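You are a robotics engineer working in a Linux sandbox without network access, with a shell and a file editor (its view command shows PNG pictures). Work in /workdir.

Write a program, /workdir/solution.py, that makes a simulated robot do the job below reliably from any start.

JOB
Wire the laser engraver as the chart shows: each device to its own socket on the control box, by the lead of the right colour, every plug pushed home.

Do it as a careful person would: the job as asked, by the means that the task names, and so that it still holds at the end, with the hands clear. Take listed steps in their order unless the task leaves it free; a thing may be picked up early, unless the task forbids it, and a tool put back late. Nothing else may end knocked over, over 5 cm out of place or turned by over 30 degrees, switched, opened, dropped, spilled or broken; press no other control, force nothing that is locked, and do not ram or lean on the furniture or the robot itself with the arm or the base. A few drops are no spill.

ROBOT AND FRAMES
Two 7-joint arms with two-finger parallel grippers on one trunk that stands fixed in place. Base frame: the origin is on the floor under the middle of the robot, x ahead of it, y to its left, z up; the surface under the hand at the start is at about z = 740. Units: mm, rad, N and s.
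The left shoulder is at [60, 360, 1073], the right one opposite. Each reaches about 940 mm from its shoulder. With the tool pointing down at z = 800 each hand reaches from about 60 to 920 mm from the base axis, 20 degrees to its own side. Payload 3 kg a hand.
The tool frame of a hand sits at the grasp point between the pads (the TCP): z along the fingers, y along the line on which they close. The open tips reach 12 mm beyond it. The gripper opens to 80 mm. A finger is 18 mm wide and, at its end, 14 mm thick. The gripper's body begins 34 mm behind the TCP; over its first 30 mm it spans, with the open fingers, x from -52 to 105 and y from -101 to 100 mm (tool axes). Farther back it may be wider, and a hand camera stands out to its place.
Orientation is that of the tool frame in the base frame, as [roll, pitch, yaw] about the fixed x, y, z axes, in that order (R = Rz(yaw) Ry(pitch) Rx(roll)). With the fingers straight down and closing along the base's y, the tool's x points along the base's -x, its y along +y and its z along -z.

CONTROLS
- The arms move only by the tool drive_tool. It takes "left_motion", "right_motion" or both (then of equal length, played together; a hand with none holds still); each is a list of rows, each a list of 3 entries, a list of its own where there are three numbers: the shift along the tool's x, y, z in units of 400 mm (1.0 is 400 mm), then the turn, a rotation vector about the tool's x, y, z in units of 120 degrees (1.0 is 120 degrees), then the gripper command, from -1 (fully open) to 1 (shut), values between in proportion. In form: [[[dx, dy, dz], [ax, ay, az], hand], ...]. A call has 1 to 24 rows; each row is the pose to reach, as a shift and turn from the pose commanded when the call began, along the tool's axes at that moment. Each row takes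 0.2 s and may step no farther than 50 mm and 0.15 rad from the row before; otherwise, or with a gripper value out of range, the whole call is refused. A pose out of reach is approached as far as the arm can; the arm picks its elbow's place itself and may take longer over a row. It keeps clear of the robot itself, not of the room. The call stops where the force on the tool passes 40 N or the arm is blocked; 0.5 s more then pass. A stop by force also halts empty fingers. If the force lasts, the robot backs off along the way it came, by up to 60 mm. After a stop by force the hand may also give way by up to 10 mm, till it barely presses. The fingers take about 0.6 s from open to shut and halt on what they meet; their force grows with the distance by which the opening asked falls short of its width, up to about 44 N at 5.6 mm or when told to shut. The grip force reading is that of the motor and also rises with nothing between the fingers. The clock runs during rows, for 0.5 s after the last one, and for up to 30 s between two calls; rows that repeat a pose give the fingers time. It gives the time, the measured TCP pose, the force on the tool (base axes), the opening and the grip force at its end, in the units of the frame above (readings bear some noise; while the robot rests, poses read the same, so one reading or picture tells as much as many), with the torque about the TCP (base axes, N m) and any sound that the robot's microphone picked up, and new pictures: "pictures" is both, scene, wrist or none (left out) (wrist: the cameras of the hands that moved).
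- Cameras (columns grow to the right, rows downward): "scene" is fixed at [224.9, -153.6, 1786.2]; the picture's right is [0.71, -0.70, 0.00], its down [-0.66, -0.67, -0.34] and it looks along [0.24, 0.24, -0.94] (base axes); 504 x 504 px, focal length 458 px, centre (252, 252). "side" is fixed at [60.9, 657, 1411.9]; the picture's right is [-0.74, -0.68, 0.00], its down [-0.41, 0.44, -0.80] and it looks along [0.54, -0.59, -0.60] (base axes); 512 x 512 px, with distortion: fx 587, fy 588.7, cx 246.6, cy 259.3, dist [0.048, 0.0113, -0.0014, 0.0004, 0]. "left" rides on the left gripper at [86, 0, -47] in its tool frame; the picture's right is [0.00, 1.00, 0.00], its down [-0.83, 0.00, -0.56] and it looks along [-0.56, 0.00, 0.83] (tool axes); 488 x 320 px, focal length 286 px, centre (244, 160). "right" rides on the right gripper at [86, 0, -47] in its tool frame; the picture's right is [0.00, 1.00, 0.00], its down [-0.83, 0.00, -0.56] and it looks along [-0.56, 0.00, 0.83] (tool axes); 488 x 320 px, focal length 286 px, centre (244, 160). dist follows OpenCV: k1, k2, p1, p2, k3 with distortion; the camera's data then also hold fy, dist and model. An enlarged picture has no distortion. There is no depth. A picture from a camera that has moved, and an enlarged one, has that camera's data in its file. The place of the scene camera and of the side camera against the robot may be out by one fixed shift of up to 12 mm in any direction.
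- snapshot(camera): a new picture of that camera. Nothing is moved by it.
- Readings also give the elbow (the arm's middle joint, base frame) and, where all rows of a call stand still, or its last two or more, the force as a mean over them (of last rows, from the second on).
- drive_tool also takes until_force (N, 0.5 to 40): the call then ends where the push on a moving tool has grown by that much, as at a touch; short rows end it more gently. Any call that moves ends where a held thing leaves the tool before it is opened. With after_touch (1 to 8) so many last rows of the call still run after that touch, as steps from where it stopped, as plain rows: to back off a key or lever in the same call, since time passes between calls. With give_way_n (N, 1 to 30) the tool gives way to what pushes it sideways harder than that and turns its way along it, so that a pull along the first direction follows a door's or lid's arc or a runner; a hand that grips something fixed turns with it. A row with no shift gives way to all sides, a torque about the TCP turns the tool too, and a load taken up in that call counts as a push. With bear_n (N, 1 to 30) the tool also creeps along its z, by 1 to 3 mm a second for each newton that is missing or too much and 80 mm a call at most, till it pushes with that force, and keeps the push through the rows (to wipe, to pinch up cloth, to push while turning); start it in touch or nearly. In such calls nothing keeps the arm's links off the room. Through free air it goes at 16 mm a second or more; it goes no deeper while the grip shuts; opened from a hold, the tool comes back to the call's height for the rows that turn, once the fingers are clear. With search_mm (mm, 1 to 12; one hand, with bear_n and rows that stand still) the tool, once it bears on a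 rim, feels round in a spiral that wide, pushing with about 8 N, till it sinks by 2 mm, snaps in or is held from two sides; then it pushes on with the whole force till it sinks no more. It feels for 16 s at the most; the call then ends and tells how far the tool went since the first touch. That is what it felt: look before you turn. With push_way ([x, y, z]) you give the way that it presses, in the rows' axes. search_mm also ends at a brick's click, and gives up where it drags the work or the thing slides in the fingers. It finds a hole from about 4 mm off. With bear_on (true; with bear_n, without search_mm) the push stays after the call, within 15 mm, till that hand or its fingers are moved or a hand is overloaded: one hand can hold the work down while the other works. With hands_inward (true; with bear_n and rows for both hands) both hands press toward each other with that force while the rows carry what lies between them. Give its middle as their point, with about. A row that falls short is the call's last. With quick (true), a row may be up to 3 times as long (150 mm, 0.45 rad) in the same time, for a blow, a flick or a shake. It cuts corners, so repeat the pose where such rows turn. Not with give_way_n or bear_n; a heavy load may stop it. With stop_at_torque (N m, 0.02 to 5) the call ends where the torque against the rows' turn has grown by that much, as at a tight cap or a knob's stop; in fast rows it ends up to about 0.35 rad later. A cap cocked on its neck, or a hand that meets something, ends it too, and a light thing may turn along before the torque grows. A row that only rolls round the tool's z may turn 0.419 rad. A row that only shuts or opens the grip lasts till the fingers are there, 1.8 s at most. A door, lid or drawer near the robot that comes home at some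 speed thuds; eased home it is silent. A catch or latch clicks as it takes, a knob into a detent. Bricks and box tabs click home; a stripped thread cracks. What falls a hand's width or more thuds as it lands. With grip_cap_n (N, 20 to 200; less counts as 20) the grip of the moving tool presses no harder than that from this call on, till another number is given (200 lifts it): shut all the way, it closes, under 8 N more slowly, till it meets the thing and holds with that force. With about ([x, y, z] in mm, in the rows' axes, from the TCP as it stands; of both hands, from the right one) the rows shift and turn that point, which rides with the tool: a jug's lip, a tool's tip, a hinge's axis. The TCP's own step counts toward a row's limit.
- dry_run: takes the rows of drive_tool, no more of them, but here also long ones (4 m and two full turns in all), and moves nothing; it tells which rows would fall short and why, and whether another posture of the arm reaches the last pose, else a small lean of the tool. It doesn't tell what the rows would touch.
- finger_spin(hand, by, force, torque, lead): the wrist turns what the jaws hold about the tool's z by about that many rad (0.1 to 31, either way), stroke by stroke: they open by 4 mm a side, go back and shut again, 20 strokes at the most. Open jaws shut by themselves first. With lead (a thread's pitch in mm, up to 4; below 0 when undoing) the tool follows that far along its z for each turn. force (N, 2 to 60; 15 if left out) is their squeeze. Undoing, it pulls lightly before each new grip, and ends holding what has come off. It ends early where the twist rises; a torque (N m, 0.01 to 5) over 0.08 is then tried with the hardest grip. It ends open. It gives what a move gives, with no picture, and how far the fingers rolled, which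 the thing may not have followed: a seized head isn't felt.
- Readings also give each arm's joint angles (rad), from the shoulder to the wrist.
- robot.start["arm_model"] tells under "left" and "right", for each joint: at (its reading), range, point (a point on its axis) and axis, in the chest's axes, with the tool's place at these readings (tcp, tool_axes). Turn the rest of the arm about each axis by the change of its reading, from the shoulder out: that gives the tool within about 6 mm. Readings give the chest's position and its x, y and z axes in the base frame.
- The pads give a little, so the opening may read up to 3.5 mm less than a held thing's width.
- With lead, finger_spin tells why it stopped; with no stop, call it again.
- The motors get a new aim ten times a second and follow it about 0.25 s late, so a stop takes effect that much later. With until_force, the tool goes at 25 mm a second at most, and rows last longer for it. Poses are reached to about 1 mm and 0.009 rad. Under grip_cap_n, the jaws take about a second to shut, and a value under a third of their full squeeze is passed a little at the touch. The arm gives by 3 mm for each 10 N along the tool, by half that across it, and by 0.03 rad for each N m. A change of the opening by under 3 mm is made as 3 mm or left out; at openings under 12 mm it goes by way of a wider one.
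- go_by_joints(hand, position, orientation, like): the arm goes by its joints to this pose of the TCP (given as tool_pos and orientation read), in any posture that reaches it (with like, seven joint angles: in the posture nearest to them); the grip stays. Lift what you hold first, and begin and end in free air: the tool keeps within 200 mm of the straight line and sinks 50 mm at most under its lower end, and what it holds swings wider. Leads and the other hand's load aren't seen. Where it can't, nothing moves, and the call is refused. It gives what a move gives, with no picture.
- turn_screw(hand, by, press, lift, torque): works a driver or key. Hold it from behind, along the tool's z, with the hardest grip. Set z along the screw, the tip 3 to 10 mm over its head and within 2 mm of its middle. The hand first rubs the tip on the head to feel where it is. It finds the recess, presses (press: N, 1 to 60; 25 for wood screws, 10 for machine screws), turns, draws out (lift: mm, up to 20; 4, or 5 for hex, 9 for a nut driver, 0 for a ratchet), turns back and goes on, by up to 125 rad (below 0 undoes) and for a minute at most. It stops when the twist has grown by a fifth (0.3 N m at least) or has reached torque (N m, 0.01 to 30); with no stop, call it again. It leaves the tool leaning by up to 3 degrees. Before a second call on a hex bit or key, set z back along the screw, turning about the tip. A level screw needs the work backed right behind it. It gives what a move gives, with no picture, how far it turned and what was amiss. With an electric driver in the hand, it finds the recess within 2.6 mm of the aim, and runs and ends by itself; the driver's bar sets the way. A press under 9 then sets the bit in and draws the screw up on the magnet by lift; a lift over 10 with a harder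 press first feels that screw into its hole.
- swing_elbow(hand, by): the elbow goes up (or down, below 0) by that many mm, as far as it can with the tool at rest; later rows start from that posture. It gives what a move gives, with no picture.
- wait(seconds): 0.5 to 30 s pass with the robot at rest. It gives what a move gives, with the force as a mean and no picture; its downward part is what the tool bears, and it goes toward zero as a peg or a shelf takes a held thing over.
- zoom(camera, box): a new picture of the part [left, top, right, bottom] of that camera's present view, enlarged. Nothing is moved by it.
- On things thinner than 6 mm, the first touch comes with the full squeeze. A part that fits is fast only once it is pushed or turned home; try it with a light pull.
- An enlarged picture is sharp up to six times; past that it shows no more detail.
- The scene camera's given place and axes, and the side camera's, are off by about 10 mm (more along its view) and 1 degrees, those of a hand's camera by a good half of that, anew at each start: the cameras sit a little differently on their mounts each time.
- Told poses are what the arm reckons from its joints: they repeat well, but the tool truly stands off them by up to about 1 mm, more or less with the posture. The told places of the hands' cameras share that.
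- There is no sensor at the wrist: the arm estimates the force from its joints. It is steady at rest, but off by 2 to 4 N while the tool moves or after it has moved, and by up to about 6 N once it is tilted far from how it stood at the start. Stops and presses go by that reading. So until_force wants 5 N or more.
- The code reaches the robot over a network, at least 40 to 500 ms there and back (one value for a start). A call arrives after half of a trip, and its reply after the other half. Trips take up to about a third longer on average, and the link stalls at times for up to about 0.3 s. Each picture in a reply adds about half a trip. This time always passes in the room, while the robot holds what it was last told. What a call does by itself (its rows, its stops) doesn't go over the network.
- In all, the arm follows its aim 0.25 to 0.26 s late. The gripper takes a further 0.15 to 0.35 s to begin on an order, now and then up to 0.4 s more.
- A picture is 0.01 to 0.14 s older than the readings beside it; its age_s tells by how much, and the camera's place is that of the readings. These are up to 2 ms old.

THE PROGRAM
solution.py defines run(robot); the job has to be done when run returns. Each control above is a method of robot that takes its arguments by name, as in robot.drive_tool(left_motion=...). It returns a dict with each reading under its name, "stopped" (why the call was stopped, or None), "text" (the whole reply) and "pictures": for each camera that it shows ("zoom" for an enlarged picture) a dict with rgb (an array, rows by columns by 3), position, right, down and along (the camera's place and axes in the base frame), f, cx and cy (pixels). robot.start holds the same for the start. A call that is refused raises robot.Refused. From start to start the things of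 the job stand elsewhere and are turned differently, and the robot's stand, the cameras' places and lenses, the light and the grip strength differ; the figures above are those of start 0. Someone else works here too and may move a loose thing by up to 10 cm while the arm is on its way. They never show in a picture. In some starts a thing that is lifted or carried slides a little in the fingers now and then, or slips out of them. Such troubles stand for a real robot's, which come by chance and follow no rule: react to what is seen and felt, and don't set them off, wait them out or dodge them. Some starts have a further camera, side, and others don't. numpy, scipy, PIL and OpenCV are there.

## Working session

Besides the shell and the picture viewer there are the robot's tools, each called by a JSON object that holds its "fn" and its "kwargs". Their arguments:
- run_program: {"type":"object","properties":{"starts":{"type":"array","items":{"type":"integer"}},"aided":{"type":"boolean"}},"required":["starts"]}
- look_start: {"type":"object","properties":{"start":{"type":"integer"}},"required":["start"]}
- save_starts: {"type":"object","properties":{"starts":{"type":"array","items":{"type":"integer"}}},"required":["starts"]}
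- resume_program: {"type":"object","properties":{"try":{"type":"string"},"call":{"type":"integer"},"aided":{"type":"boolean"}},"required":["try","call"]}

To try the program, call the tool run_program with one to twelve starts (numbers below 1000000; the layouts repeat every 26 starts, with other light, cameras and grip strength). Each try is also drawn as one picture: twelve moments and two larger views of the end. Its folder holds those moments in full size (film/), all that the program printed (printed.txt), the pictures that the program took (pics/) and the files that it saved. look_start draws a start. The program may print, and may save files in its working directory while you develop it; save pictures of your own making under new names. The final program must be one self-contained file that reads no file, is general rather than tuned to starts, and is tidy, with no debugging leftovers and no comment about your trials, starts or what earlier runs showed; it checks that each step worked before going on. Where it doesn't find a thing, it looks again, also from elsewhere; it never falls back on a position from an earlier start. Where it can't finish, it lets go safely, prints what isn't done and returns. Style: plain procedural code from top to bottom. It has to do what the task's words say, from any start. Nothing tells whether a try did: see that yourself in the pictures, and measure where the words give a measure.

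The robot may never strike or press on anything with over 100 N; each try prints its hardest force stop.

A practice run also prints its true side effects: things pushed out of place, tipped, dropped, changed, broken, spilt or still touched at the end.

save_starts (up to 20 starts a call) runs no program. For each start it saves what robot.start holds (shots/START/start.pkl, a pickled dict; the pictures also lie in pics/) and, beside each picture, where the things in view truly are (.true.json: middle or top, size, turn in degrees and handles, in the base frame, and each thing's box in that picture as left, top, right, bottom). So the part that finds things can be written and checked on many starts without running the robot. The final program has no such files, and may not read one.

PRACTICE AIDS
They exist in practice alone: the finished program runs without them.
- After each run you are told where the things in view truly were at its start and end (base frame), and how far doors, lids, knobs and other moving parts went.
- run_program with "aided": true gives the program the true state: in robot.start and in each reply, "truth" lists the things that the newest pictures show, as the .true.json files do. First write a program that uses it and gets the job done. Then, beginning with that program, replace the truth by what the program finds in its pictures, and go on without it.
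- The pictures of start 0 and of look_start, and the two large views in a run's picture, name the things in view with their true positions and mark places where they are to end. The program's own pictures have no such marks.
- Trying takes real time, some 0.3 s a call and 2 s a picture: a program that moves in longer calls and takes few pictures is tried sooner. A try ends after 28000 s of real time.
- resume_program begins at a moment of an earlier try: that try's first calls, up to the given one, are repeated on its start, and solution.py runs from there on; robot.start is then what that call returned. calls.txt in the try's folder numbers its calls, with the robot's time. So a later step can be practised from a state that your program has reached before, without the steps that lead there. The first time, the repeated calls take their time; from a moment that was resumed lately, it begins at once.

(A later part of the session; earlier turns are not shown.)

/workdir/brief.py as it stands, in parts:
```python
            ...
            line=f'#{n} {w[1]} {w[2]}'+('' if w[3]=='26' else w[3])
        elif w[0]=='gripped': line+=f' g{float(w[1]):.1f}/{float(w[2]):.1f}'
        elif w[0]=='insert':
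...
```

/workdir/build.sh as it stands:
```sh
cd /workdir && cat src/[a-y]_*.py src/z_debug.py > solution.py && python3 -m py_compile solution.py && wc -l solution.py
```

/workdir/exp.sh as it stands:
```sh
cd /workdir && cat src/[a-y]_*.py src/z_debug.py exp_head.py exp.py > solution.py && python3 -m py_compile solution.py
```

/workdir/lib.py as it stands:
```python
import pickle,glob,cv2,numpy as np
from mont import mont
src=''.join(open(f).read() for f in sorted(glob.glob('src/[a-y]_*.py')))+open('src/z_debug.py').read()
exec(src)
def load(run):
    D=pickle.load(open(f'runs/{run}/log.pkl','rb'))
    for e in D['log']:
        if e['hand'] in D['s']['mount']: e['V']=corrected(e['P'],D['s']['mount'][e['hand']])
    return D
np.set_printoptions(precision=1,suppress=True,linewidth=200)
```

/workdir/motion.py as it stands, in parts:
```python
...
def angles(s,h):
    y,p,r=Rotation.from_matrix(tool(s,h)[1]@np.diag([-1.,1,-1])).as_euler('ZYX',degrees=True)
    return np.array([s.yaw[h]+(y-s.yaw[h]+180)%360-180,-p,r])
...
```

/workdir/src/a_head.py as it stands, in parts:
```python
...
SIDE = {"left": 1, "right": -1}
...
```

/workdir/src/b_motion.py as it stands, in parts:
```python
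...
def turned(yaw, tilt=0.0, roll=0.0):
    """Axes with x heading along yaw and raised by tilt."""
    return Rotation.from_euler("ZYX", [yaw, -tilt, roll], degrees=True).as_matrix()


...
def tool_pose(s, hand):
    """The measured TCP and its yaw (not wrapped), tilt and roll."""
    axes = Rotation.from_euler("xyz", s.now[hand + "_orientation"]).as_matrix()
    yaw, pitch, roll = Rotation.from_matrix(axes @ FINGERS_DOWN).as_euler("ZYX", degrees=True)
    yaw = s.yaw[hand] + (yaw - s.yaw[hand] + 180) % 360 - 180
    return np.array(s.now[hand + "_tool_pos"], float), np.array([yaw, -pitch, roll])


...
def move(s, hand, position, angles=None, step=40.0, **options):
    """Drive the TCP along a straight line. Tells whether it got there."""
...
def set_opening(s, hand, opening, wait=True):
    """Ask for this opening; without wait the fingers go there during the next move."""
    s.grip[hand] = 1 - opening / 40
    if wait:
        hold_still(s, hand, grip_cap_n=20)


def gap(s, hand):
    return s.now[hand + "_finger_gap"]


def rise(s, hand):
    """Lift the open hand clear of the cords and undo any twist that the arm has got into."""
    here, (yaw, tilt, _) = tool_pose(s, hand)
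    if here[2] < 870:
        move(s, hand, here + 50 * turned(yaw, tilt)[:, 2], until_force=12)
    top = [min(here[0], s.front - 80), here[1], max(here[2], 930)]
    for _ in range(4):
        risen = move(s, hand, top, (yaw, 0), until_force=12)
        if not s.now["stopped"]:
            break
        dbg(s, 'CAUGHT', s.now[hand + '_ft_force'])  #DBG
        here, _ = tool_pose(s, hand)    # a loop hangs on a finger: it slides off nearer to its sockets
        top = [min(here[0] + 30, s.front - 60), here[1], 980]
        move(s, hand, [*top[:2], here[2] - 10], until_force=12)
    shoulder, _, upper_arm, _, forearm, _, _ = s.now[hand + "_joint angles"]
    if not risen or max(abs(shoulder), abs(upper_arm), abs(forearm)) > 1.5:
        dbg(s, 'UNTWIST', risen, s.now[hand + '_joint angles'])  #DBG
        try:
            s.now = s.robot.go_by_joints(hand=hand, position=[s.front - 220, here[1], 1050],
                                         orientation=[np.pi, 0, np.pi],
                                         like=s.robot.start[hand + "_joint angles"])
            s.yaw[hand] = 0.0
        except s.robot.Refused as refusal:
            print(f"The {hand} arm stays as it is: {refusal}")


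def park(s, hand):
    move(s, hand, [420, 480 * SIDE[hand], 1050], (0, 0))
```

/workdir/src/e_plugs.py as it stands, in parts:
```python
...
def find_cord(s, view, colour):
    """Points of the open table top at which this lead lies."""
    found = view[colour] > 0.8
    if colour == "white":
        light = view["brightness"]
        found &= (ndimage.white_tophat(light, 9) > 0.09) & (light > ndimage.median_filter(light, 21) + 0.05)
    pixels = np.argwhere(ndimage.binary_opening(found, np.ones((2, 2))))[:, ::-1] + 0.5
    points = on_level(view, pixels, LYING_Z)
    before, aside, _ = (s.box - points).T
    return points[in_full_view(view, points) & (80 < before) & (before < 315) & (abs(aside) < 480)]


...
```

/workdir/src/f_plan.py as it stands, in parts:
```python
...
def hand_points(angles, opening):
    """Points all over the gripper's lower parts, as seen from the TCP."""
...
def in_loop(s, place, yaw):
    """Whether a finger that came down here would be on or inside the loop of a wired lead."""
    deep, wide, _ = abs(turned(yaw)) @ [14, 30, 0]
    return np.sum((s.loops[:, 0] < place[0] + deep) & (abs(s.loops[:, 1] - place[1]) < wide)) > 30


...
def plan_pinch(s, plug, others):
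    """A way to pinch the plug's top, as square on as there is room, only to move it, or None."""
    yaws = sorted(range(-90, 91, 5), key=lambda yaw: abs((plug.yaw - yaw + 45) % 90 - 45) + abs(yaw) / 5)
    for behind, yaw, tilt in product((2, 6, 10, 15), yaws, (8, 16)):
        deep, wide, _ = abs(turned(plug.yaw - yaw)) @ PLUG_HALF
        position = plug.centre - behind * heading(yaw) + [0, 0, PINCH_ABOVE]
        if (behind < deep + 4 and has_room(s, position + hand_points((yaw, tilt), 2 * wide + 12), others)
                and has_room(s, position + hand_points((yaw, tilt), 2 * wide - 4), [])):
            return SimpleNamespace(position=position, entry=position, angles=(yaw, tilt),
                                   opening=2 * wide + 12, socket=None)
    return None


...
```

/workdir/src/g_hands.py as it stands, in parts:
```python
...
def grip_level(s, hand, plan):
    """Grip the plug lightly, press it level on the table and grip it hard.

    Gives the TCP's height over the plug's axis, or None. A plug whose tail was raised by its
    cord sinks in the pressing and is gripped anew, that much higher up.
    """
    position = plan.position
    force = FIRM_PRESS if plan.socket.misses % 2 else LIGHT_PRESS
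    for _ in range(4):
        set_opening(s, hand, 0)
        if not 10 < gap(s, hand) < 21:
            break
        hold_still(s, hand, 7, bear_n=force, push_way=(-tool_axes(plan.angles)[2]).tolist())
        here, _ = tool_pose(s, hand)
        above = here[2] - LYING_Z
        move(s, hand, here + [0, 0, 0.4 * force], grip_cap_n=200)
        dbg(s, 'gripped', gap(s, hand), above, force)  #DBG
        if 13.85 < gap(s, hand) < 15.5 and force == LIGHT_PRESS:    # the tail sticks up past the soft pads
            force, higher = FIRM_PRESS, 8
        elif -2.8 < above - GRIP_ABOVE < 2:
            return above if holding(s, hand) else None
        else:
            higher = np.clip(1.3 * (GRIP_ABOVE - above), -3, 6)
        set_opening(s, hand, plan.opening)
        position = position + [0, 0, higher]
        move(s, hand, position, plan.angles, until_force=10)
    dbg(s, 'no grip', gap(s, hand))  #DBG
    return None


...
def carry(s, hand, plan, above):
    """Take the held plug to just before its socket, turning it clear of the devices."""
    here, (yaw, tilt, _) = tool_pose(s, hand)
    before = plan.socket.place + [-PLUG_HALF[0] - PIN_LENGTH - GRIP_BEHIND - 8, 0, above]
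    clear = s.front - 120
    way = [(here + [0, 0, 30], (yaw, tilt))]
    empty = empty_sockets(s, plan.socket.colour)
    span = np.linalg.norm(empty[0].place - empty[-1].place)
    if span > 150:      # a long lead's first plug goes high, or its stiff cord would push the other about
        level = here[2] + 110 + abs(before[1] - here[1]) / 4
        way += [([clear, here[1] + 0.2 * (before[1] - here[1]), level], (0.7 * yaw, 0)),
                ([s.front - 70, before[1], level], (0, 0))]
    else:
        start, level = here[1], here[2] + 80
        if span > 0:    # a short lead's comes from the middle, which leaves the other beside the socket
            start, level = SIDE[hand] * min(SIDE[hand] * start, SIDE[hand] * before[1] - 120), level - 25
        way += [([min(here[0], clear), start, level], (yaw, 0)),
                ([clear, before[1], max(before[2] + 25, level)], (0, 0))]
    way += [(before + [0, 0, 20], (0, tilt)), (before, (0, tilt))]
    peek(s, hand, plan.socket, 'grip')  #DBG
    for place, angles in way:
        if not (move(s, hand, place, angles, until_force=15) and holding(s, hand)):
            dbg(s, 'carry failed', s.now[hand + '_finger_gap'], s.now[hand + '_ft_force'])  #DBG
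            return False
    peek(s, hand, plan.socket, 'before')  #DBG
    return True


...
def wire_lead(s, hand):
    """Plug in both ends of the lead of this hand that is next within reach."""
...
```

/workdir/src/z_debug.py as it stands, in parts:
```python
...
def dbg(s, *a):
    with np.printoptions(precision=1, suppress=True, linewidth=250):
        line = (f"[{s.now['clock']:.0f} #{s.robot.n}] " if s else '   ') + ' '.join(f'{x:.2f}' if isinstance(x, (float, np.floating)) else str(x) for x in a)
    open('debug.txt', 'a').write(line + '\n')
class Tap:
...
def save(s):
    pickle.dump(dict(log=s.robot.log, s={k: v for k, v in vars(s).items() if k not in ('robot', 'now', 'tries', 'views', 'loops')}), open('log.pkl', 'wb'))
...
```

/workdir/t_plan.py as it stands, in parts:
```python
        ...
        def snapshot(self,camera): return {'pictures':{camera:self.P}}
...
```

```bash
cd /workdir; cat > ed.py <<'E'
def sub(p,a,b,n=1):
    p='src/'+p+'.py'; t=open(p).read(); assert t.count(a)>=1,(p,a); open(p,'w').write(t.replace(a,b) if n==0 else t.replace(a,b,n))
def cut(p,a,b,new):
    p='src/'+p+'.py'; t=open(p).read(); i=t.index(a); j=t.index(b,i) if b else len(t); open(p,'w').write(t[:i]+new+t[j:])
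E
python3 - <<'E'
from ed import *
sub('e_plugs','''        light = view["brightness"]
        found &= (ndimage.white_tophat(light, 9) > 0.09) & (light > ndimage.median_filter(light, 21) + 0.05)
''','''        grey = cv2.cvtColor(view["rgb"], cv2.COLOR_RGB2GRAY)
        found &= (ndimage.white_tophat(view["brightness"], 9) > 0.09) & (grey > 1.05 * cv2.medianBlur(grey, 21))
''')
sub('f_plan','hand_points((yaw, tilt), 2 * wide - 4), [])','hand_points((yaw, tilt), 10), [])')
sub('g_hands','''    way = [(here + [0, 0, 30], (yaw, tilt))]
''','''    way = []
    while in_loop(s, here, yaw):    # first draw the plug out from under the loop, low down
        here = here - [30, 0, 0]
        way = [(plan.position + [0, 0, 18], (yaw, tilt)), (here + [0, 0, 18], (yaw, tilt))]
    way += [(here + [0, 0, 30], (yaw, tilt))]
''')
E
cat > exp_head.py <<'E'

def short(k): return k.name.replace(' on the control box', '-box').replace(' on the device', '-dev')
def restore(robot, run, filled=()):
    robot = Tap(robot)
    D = pickle.load(open(f'/workdir/runs/{run}/log.pkl', 'rb'))
    s = SimpleNamespace(robot=robot, now=robot.start, tries=[], **D['s'])
    for k in s.sockets: k.filled = short(k) in filled; k.misses = 0
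    for hand in SIDE:
        s.yaw[hand] = -70.0 * SIDE[hand]
        s.yaw[hand] = tool_pose(s, hand)[1][0]
        s.grip[hand] = 1 - gap(s, hand) / 40
    return s
def sock(s, name):
    return [k for k in s.sockets if short(k) == name][0]
def tell(s, hand, colour, what=''):
    r = s.robot.snapshot(camera=hand); here, angles = tool_pose(s, hand)
    T = sorted([t for t in r.get('truth') or [] if t['name'] == colour + ' plug'], key=lambda t: np.linalg.norm(np.array(t['centre']) - here))[:1]
    with np.printoptions(precision=1, suppress=True):
        print(what, here, angles, 'F', s.now[hand + '_ft_force'], 'T', s.now[hand + '_wrist_torque'], 'gap', gap(s, hand), s.now[hand + '_finger_force'], [((np.array(t['centre']) - here) @ turned(angles[0]), t['centre'][2], t['tilt'], t['yaw']) for t in T], s.now.get('heard'), (s.now['stopped'] or '')[:60])
E
python3 t_plan.py | tail -12; sh build.sh; python3 - <<'E'
from ed import *
t=open('brief.py').read()
t=t.replace("        elif w[0]=='gripped'","""        elif w[0]=='entry':
            if float(w[1])>27: line+=f' entry{float(w[1]):.0f}'
            if 'pinch' in line[:60] and float(w[2])>3: line+=f' back{float(w[2]):.0f}'
        elif w[0]=='again':
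            if line and not line.startswith('again'): print(line); line='again'
            line+=f' {w[1]}:{float(w[2]):.1f}'
        elif w[0]=='push' and line.startswith('again'):
            if w[2]!='None': line+=' '+w[2]
        elif w[0]=='gripped'""")
t=t.replace("line+=f' g{float(w[1]):.1f}/{float(w[2]):.1f}'","line+=f' g{float(w[1]):.1f}/{float(w[2]):.1f}'+('F' if w[3:]==['22'] else '')")
open('brief.py','w').write(t)
E
```

```text
   orange(50,-216,110d,0.57) grip None pinch ((20, 16), 40, 2) 0.01
   orange(9,-205,110d,0.53) grip None pinch ((0, 16), 43, 10) 0.08
026_start23 938 t 0.01
   orange(20,-189,30d,0.45) grip None pinch None 0.15
026_start15 4062 t 0.02
   white(173,-86,90d,0.83) grip (26, 28, 8, np.False_) pinch ((0, 8), 40, 2) 0.01
   white(215,-91,90d,0.83) grip (26, 28, 8, np.False_) pinch ((0, 8), 40, 2) 0.01
   yellow(147,-165,90d,0.78) grip (-40, 28, 8, np.False_) pinch ((0, 8), 40, 2) 0.01
   yellow(188,-163,90d,0.70) grip (-40, 28, 8, np.False_) pinch ((0, 8), 40, 2) 0.01
026_start13 6924 t 0.06
   yellow(245,-195,90d,0.61) grip (13, 28, 8, np.False_) pinch ((0, 8), 40, 2) 0.01
   yellow(285,-205,100d,0.61) grip (26, 28, 8, np.False_) pinch ((10, 8), 40, 2) 0.01
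916 solution.py
```

```bash
cd /workdir; python3 - <<'E'
from ed import *
sub('f_plan','product((2, 6, 10, 15), yaws','product((2, 6, 10, 15, 19), yaws')
sub('f_plan','behind < deep + 4','behind < deep + 6')
E
python3 t_plan.py | grep -A1 "start23 9"; sed -n '/^19[0-9] /p' runs/026_start23/joints.txt | cut -c1-40;  sed -n '/^3[012][0-9] /p' runs/026_start22/joints.txt | cut -c1-40 | sed -n '5,12p'; sed -n '/^3[12][0-9] /p' runs/026_start18/joints.txt | cut -c1-40 | sed -n '6,12p'
cat > exp.py <<'E'
def run(robot):
    s = restore(robot, '026_start23', 'AIR-dev AIR-box Y-dev'.split()); hand = 'right'
    wire_lead(s, hand)
    park(s, hand); save(s)
E
sh exp.sh
```

```text
026_start23 955 t 0.01
   orange(50,-216,110d,0.57) grip None pinch ((20, 16), 40, 2) 0.01
--
026_start23 938 t 0.01
   orange(20,-189,30d,0.45) grip None pinch ((10, 8), 35, 19) 0.12
191 r [592, -180, 792] [0, 6, 0] q[0.4, 
192 r [592, -180, 791] [0, 6, 0] q[0.4, 
193 r [588, -180, 841] [0, 6, 0] q[0.4, 
194 r [534, -180, 930] [0, 0, 0] q[0.4, 
195 r [526, -50, 954] [0, -22, 0] q[0.5,
197 r [396, -51, 954] [0, -22, 0] q[0.6,
199 r [527, -240, 954] [0, -22, 0] q[0.3
305 r [721, -92, 791] [0, 17, 0] q[0.4, 
307 r [740, -91, 791] [0, 15, 0] q[0.4, 
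308 r [741, -91, 790] [0, 15, 0] q[0.4, 
309 r [728, -91, 839] [0, 15, 0] q[0.4, 
310 r [684, -92, 930] [0, 0, 0] q[0.3, 0
311 r [420, -479, 1051] [0, 0, 0] q[-0.1
312 l [675, 68, 954] [0, -22, 0] q[0.4, 
314 l [546, 69, 954] [0, -22, 0] q[0.5, 
318 r [581, -199, 758] [15, 16, 0] q[0.3
319 r [581, -199, 758] [15, 16, 0] q[0.3
320 r [567, -202, 806] [15, 16, 0] q[0.3
321 r [580, -199, 931] [15, 0, 0] q[0.2,
322 r [674, 41, 953] [1, -21, 0] q[0.5, 
324 r [546, 49, 955] [0, -22, 0] q[0.4, 
326 r [600, -79, 898] [100, 0, 0] q[0.1,
```

{"fn": "resume_program", "kwargs": {"try": "026_start23", "call": 194, "aided": true}}

```text
start 23: the program ran to its end; ended at 556 s after 55 calls; force stops 0; side effects: none; picture: runs/027_start23/film.png
truly, at the start (base frame, mm): blue lead middle [581.0, 123.0, 743.0]; blue plug middle [567.0, 24.0, 747.0], turned 78.0 degrees; blue plug middle [529.0, 42.0, 747.0], turned -148.0 degrees; green lead middle [378.0, 232.0, 743.0]; green plug middle [374.0, 113.0, 747.0], turned -85.0 degrees; green plug middle [325.0, 108.0, 747.0], turned 106.0 degrees; red lead middle [450.0, 187.0, 742.0]; red plug middle [463.0, 29.0, 747.0], turned 93.0 degrees; red plug middle [420.0, 31.0, 747.0], turned -88.0 degrees; yellow lead middle [348.0, -258.0, 742.0]; yellow plug middle [372.0, -87.0, 747.0], turned -129.0 degrees; yellow plug middle [330.0, -86.0, 747.0], turned -122.0 degrees; white lead middle [437.0, -223.0, 742.0]; white plug middle [453.0, -91.0, 747.0], turned -121.0 degrees; white plug middle [412.0, -92.0, 747.0], turned -96.0 degrees; orange lead middle [611.0, -292.0, 743.0]
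truly, at the end (base frame, mm): blue lead middle [508.0, 152.0, 762.0]; blue plug middle [601.0, 195.0, 780.0], turned -52.0 degrees; blue plug middle [600.0, 110.0, 781.0], turned -14.0 degrees; green lead middle [378.0, 232.0, 743.0]; green plug middle [374.0, 113.0, 747.0], turned -89.0 degrees; green plug middle [325.0, 108.0, 747.0], turned 113.0 degrees; red lead middle [446.0, 188.0, 742.0]; red plug middle [463.0, 29.0, 747.0], turned 83.0 degrees; red plug middle [420.0, 30.0, 747.0], turned -120.0 degrees; yellow lead middle [348.0, -258.0, 742.0]; yellow plug middle [372.0, -87.0, 747.0], turned -129.0 degrees; yellow plug middle [330.0, -86.0, 747.0], turned -122.0 degrees; white lead middle [437.0, -223.0, 742.0]; white plug middle [454.0, -91.0, 747.0], turned -106.0 degrees; white plug middle [412.0, -92.0, 747.0], turned -45.0 degrees; orange lead middle [540.0, -100.0, 776.0]
```

```bash
cd /workdir; python3 brief.py 027_start23 | cut -c1-250
cat > exp.py <<'E'
def run(robot):
    s = restore(robot, '026_start22', 'AIR-dev AIR-box Y-dev Y-box'.split()); hand = 'left'
    wire_lead(s, hand)
    park(s, hand); save(s)
E
sh exp.sh
```

```text
== 027_start23

  survey#18 9 white(204,-102,90d,0.86) white(162,-100,90d,0.85) yellow(284,-96,90d,0.74) yellow(242,-98,90d,0.73) orange(21,-190,30d,0.45)
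#18 orange(21,-190,30d,0.45) pinch back19 put[-99,56]g13.1
#35 orange(107,-134,60d,0.71) grip g13.1/10.3 | Y-box snap d6.3
```

{"fn": "resume_program", "kwargs": {"try": "026_start22", "call": 311, "aided": true}}

```text
start 22: the program ran to its end; ended at 752 s after 51 calls; force stops 2, the hardest at 40 N; side effects: none; picture: runs/028_start22/film.png
truly, at the start (base frame, mm): blue lead middle [725.0, 219.0, 743.0]; blue plug middle [699.0, 123.0, 747.0], turned 68.0 degrees; blue plug middle [663.0, 144.0, 747.0], turned -172.0 degrees; green lead middle [522.0, 129.0, 743.0]; green plug middle [524.0, 1.0, 747.0], turned -115.0 degrees; green plug middle [482.0, 7.0, 747.0], turned -130.0 degrees; red lead middle [546.0, 301.0, 742.0]; red plug middle [610.0, 154.0, 747.0], turned -83.0 degrees; red plug middle [570.0, 142.0, 747.0], turned -50.0 degrees; yellow lead middle [532.0, -124.0, 745.0]; yellow plug middle [626.0, 16.0, 747.0], turned -120.0 degrees; yellow plug middle [591.0, 39.0, 747.0], turned 68.0 degrees; white lead middle [610.0, -182.0, 742.0]; white plug middle [586.0, -49.0, 747.0], turned -167.0 degrees; white plug middle [548.0, -67.0, 747.0], turned 164.0 degrees; orange lead middle [728.0, -241.0, 743.0]
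truly, at the end (base frame, mm): blue lead middle [658.0, 156.0, 761.0]; blue plug middle [751.0, 195.0, 780.0], turned -74.0 degrees; blue plug middle [750.0, 111.0, 780.0], turned -87.0 degrees; green lead middle [505.0, 142.0, 743.0]; green plug middle [528.0, 27.0, 747.0], turned -134.0 degrees; green plug middle [482.0, 8.0, 747.0], turned 108.0 degrees; red lead middle [628.0, 218.0, 757.0]; red plug middle [750.0, 405.0, 781.0], turned -28.0 degrees; red plug middle [751.0, 30.0, 780.0], turned -53.0 degrees; yellow lead middle [532.0, -124.0, 745.0]; yellow plug middle [626.0, 16.0, 747.0], turned -121.0 degrees; yellow plug middle [591.0, 39.0, 747.0], turned 62.0 degrees; white lead middle [611.0, -182.0, 742.0]; white plug middle [586.0, -49.0, 747.0], turned -100.0 degrees; white plug middle [548.0, -67.0, 747.0], turned -168.0 degrees; orange lead middle [658.0, -138.0, 761.0]
```

```bash
cd /workdir; python3 brief.py 028_start22 | cut -c1-250; grep "passed its" runs/028_start22/joints.txt | cut -c1-40; grep -E "insert|push" runs/028_start22/debug.txt | cut -c1-150
cat > exp.py <<'E'
def run(robot):
    s = restore(robot, '026_start18', 'AIR-dev AIR-box Y-dev Y-box POWER-dev POWER-box LASER-dev'.split()); hand = 'right'
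    wire_lead(s, hand)
    park(s, hand); save(s)
E
sh exp.sh
```

```text
== 028_start22
#4 red(157,143,-80d,0.66) grip entry65 g13.2/11.4 OFF[-36.9, 1.3, -0.1]t90 | POWER-dev None d4.5 [20.7 1.1 0.5] push:snap
#31 red(208,131,-90d,0.67) grip g13.2/11.3 OFF[-38.0, 0.4, -0.3]t90 | POWER-box snap d7.0
[684 #22] insert POWER on the device None [20.7  1.1  0.5] 4.50 13.20 : it sank and bears ag
[686 #23] push on snap [-28.2, -0.3, 8.6]
[740 #47] insert POWER on the control box snap [25.3  1.4 -0.9] 7.00 13.20 : it sank and bears ag
```

{"fn": "resume_program", "kwargs": {"try": "026_start18", "call": 321, "aided": true}}

```text
start 18: the program ran to its end; ended at 806 s after 26 calls; force stops 0; side effects: none; picture: runs/029_start18/film.png
truly, at the start (base frame, mm): blue lead middle [639.0, 267.0, 745.0]; blue plug middle [702.0, 192.0, 747.0], turned -62.0 degrees; blue plug middle [665.0, 171.0, 747.0], turned -62.0 degrees; green lead middle [523.0, 331.0, 743.0]; green plug middle [523.0, 203.0, 747.0], turned -136.0 degrees; green plug middle [482.0, 210.0, 747.0], turned -136.0 degrees; red lead middle [640.0, 258.0, 743.0]; red plug middle [598.0, 103.0, 747.0], turned 67.0 degrees; red plug middle [559.0, 120.0, 747.0], turned -98.0 degrees; yellow lead middle [524.0, -115.0, 742.0]; yellow plug middle [503.0, 57.0, 747.0], turned 155.0 degrees; yellow plug middle [462.0, 46.0, 747.0], turned -95.0 degrees; white lead middle [599.0, -159.0, 742.0]; white plug middle [599.0, -26.0, 747.0], turned -94.0 degrees; white plug middle [558.0, -33.0, 747.0], turned 45.0 degrees; orange lead middle [695.0, -65.0, 743.0]
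truly, at the end (base frame, mm): blue lead middle [661.0, 252.0, 763.0]; blue plug middle [751.0, 295.0, 780.0], turned 169.0 degrees; blue plug middle [751.0, 210.0, 780.0], turned -82.0 degrees; green lead middle [521.0, 331.0, 743.0]; green plug middle [521.0, 203.0, 747.0], turned -176.0 degrees; green plug middle [482.0, 210.0, 747.0], turned -136.0 degrees; red lead middle [681.0, 299.0, 766.0]; red plug middle [751.0, 505.0, 780.0], turned 53.0 degrees; red plug middle [750.0, 129.0, 781.0], turned -157.0 degrees; yellow lead middle [524.0, -115.0, 742.0]; yellow plug middle [503.0, 57.0, 747.0], turned -171.0 degrees; yellow plug middle [462.0, 46.0, 747.0], turned -111.0 degrees; white lead middle [662.0, -82.0, 778.0]; white plug middle [751.0, 50.0, 780.0], turned -55.0 degrees; white plug middle [751.0, -205.0, 830.0], turned -16.0 degrees; orange lead middle [658.0, -37.0, 761.0]
```

```bash
cd /workdir; python3 brief.py 029_start18 | cut -c1-250; sed -n '/^3[23][0-9] /p' runs/026_start22/joints.txt | sed 's/q\[[^]]*\] e\[[^]]*\]//' | cut -c1-70 | sed -n '5,13p'
cat > exp.py <<'E'
def run(robot):
    s = restore(robot, '026_start22', 'AIR-dev AIR-box Y-dev Y-box'.split()); hand = 'left'
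    rise(s, hand)
    park(s, hand); save(s)
E
sh exp.sh
```

```text
== 029_start18
#4 white(167,-178,100d,0.60) grip entry40 g13.0/11.2 OFF[-25.7, 0.5, 0.2]t90 | LASER-box snap d6.9
325 l [606, 158, 786] [-80, 8, 0]  F[-1, 0, -1] g13.2  
326 l [633, 190, 877] [-64, 2, 0]  F[4, -3, -8] g13.2  stopped in row 
327 l [632, 190, 877] [-65, 3, 0]  F[6, -3, -8] g13.2  
328 l [641, 164, 880] [-64, 3, 0]  F[0, -1, -1] g13.2  
329 l [642, 165, 877] [-80, 8, 0]  F[0, -1, -1] g13.2  
330 l [642, 165, 758] [-80, 8, 0]  F[-1, -1, 0] g13.2  
331 l [642, 165, 758] [-80, 8, 0]  F[-1, -1, 0] g24.2  
332 l [640, 172, 808] [-80, 8, 0]  F[-1, -1, -2] g24.2  
333 l [643, 167, 870] [-80, 4, 0]  F[4, -1, -6] g23.3  stopped in row 
```

{"fn": "resume_program", "kwargs": {"try": "026_start22", "call": 331, "aided": true}}

```text
start 22: the program ran to its end; ended at 680 s after 11 calls; force stops 2, the hardest at 59 N; side effects: le blue lead is still touched; picture: runs/030_start22/film.png
truly, at the start (base frame, mm): blue lead middle [725.0, 219.0, 743.0]; blue plug middle [699.0, 123.0, 747.0], turned 68.0 degrees; blue plug middle [663.0, 144.0, 747.0], turned -172.0 degrees; green lead middle [522.0, 129.0, 743.0]; green plug middle [524.0, 1.0, 747.0], turned -115.0 degrees; green plug middle [482.0, 7.0, 747.0], turned -130.0 degrees; red lead middle [546.0, 301.0, 742.0]; red plug middle [610.0, 154.0, 747.0], turned -83.0 degrees; red plug middle [570.0, 142.0, 747.0], turned -50.0 degrees; yellow lead middle [532.0, -124.0, 745.0]; yellow plug middle [626.0, 16.0, 747.0], turned -120.0 degrees; yellow plug middle [591.0, 39.0, 747.0], turned 68.0 degrees; white lead middle [610.0, -182.0, 742.0]; white plug middle [586.0, -49.0, 747.0], turned -167.0 degrees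; white plug middle [548.0, -67.0, 747.0], turned 164.0 degrees; orange lead middle [728.0, -241.0, 743.0]
truly, at the end (base frame, mm): blue lead middle [692.0, 166.0, 849.0]; blue plug middle [749.0, 195.0, 782.0], turned -20.0 degrees; blue plug middle [749.0, 111.0, 783.0], turned -4.0 degrees; green lead middle [521.0, 129.0, 743.0]; green plug middle [524.0, 1.0, 747.0], turned -24.0 degrees; green plug middle [482.0, 7.0, 747.0], turned -105.0 degrees; red lead middle [586.0, 307.0, 742.0]; red plug middle [643.0, 159.0, 747.0], turned -79.0 degrees; red plug middle [571.0, 141.0, 747.0], turned 93.0 degrees; yellow lead middle [532.0, -124.0, 745.0]; yellow plug middle [626.0, 16.0, 747.0], turned -121.0 degrees; yellow plug middle [591.0, 39.0, 747.0], turned 62.0 degrees; white lead middle [611.0, -182.0, 742.0]; white plug middle [586.0, -49.0, 747.0], turned -100.0 degrees; white plug middle [548.0, -67.0, 747.0], turned -168.0 degrees; orange lead middle [658.0, -138.0, 761.0]
```

```bash
cd /workdir; sed 's/q\[[^]]*\] e\[[^]]*\]//' runs/030_start22/joints.txt | cut -c1-110; cut -c1-100 runs/030_start22/debug.txt | grep -v MISS; ls runs/030_start22/film
```

```text
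1 l [640, 172, 808] [-80, 8, 0]  F[-1, -1, -2] g24.2  
2 l [643, 168, 869] [-80, 4, 0]  F[4, -1, -6] g23.5  stopped in row 3 (left hand): the force on the tool chang
3 l [672, 168, 861] [-80, 4, 0]  F[-1, -1, -2] g24.2  
4 l [673, 169, 890] [-80, 3, 0]  F[2, 1, -6] g23.8  stopped in row 2 (left hand): the force on the tool change
5 l [702, 168, 883] [-80, 3, 0]  F[-2, 0, 0] g24.2  
6 l [703, 168, 903] [-80, 2, 0]  F[1, -2, -5] g24.0  stopped in row 2 (left hand): the force on the tool chang
7 l [703, 168, 895] [-80, 2, 0]  F[-1, 0, 0] g24.2  
8 l [703, 168, 904] [-80, 1, 0]  F[0, 0, -7] g24.0  stopped in row 1 (left hand): the force on the tool change
9 l [704, 168, 896] [-80, 1, 0]  F[-1, 0, -1] g24.2  
11 l [680, 184, 900] [-67, 5, -1]  F[8, -6, -21] g23.1  stopped in row 2 (left hand): the force on the tool pa
[667 #2] CAUGHT [4.3, -1.2, -5.6]
[671 #4] CAUGHT [2.4, 1.2, -6.2]
[675 #6] CAUGHT [0.9, -1.5, -5.2]
[677 #8] CAUGHT [0.4, -0.3, -6.6]
[678 #9] UNTWIST False [0.171, 0.574, 0.131, 1.724, -0.065, 0.84, -1.068]
00_617s.png
01_617s.png
02_617s.png
03_650s.png
04_650s.png
05_650s.png
06_650s.png
07_650s.png
08_650s.png
09_680s.png
10_680s.png
11_680s.png
```

View /workdir/runs/030_start22/film.png

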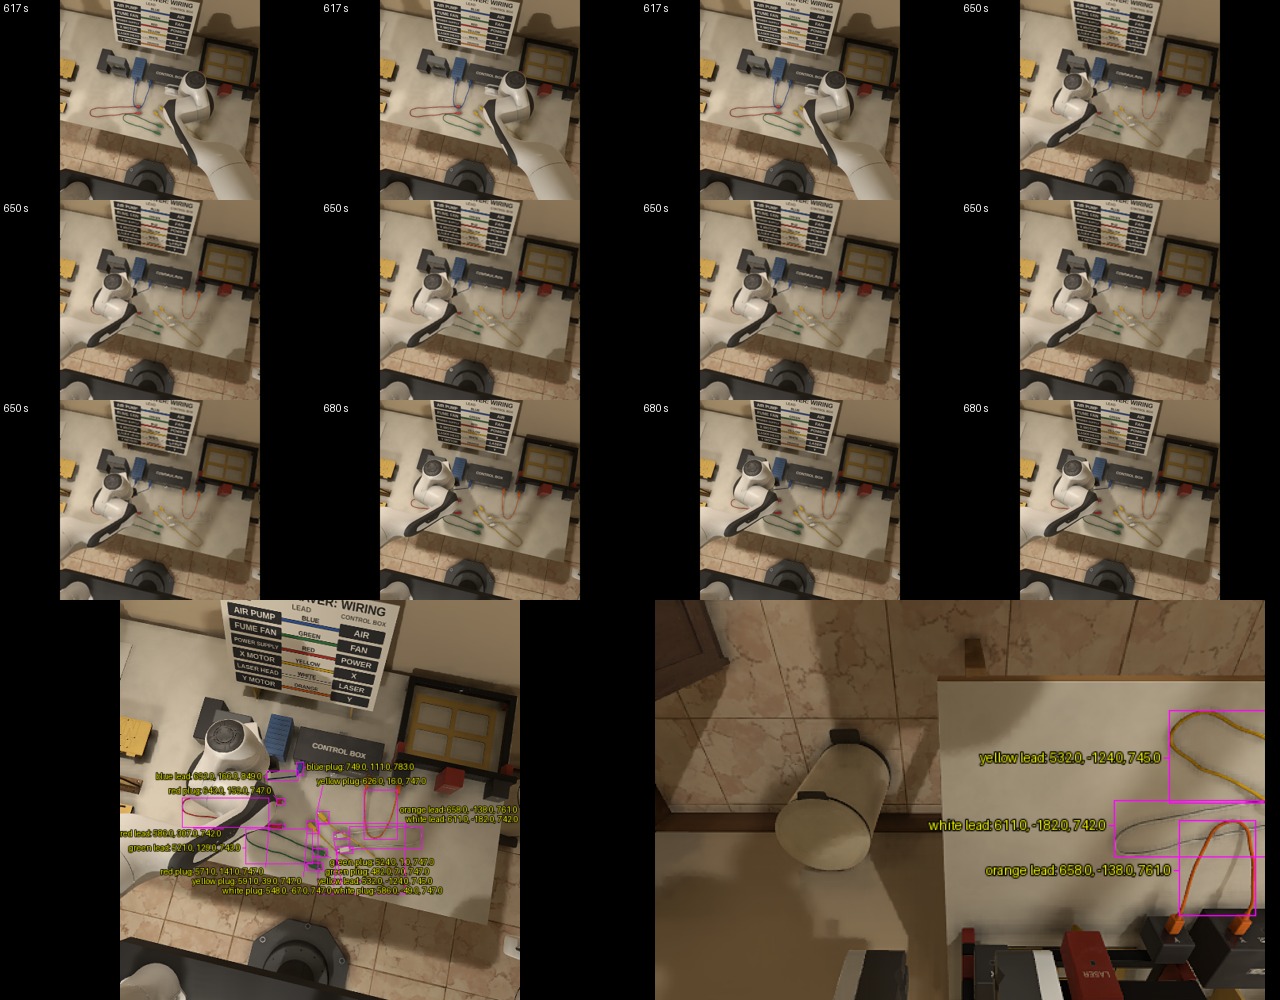

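```bash
cd /workdir; python3 - <<'E'
from ed import *
cut('b_motion','    for _ in range(4):\n        risen','    shoulder, _, upper','''    for other_yaw in (0, 50, -50, 0):
        risen = move(s, hand, top, (yaw, 0), until_force=12)
        if not s.now["stopped"]:
            break
        dbg(s, 'CAUGHT', s.now[hand + '_ft_force'])  #DBG
        here, _ = tool_pose(s, hand)    # a loop hangs on a finger's pad: slacken it and turn the finger away
        yaw = other_yaw
        set_opening(s, hand, 50, wait=False)
        move(s, hand, [*here[:2], max(here[2] - 40, 830)], until_force=12)
        move(s, hand, tool_pose(s, hand)[0], (yaw, 0), until_force=12)
''')
E
sh exp.sh
```

```text
(no output)
```

{"fn": "resume_program", "kwargs": {"try": "026_start22", "call": 331, "aided": true}}

```text
start 22: the program ran to its end; ended at 684 s after 9 calls; force stops 0; side effects: none; picture: runs/031_start22/film.png
truly, at the start (base frame, mm): blue lead middle [725.0, 219.0, 743.0]; blue plug middle [699.0, 123.0, 747.0], turned 68.0 degrees; blue plug middle [663.0, 144.0, 747.0], turned -172.0 degrees; green lead middle [522.0, 129.0, 743.0]; green plug middle [524.0, 1.0, 747.0], turned -115.0 degrees; green plug middle [482.0, 7.0, 747.0], turned -130.0 degrees; red lead middle [546.0, 301.0, 742.0]; red plug middle [610.0, 154.0, 747.0], turned -83.0 degrees; red plug middle [570.0, 142.0, 747.0], turned -50.0 degrees; yellow lead middle [532.0, -124.0, 745.0]; yellow plug middle [626.0, 16.0, 747.0], turned -120.0 degrees; yellow plug middle [591.0, 39.0, 747.0], turned 68.0 degrees; white lead middle [610.0, -182.0, 742.0]; white plug middle [586.0, -49.0, 747.0], turned -167.0 degrees; white plug middle [548.0, -67.0, 747.0], turned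 164.0 degrees; orange lead middle [728.0, -241.0, 743.0]
truly, at the end (base frame, mm): blue lead middle [658.0, 156.0, 795.0]; blue plug middle [750.0, 194.0, 781.0], turned -31.0 degrees; blue plug middle [750.0, 110.0, 781.0], turned -32.0 degrees; green lead middle [521.0, 129.0, 743.0]; green plug middle [524.0, 1.0, 747.0], turned -24.0 degrees; green plug middle [482.0, 7.0, 747.0], turned -105.0 degrees; red lead middle [586.0, 307.0, 742.0]; red plug middle [643.0, 159.0, 747.0], turned -79.0 degrees; red plug middle [571.0, 141.0, 747.0], turned 93.0 degrees; yellow lead middle [532.0, -124.0, 745.0]; yellow plug middle [626.0, 16.0, 747.0], turned -121.0 degrees; yellow plug middle [591.0, 39.0, 747.0], turned 62.0 degrees; white lead middle [611.0, -182.0, 742.0]; white plug middle [586.0, -49.0, 747.0], turned -100.0 degrees; white plug middle [548.0, -67.0, 747.0], turned -168.0 degrees; orange lead middle [658.0, -138.0, 761.0]
```

```bash
cd /workdir; r=$(ls runs | sort -V | tail -1); echo $r; sed 's/q\[[^]]*\] e\[[^]]*\]//' runs/$r/joints.txt | cut -c1-80
```

```text
031_start22
1 l [640, 171, 808] [-80, 8, 0]  F[-1, -1, -2] g24.2  
2 l [643, 168, 870] [-80, 4, 0]  F[5, -1, -6] g23.3  stopped in row 3 (left hand
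3 l [645, 168, 860] [-79, 4, 0]  F[9, -2, -10] g48.8  stopped in row 1 (left han
4 l [642, 168, 863] [-1, 0, 0]  F[1, 1, 0] g50.2  
5 l [643, 171, 873] [0, 0, 0]  F[3, 2, -6] g49.9  stopped in row 1 (left hand): 
6 l [641, 168, 835] [0, 0, 0]  F[0, 0, -1] g50.4  
7 l [642, 168, 834] [50, 0, 0]  F[-1, 0, 0] g50.4  
8 l [641, 164, 931] [50, 0, 0]  F[-1, -1, -1] g50.4  
9 l [421, 480, 1052] [0, 0, 0]  F[-1, -1, -2] g50.4  
```

```bash
cd /workdir; python3 - <<'E'
from ed import *
cut('b_motion','    for other_yaw in','    shoulder, _, upper','''    for _ in range(4):
        risen = move(s, hand, top, (yaw, 0), until_force=12)
        if not s.now["stopped"]:
            break
        dbg(s, 'CAUGHT', s.now[hand + '_ft_force'])  #DBG
        here, _ = tool_pose(s, hand)    # a loop hangs on a finger's pad: slacken it and turn the finger away
        yaw = -60 if yaw > 0 else 60
        move(s, hand, [*here[:2], max(here[2] - 40, 830)], until_force=12)
        set_opening(s, hand, 50, wait=False)
        move(s, hand, tool_pose(s, hand)[0], (yaw, 0), until_force=12)
''')
E
sh build.sh; python3 -m py_compile solution.py
```

```text
918 solution.py
```

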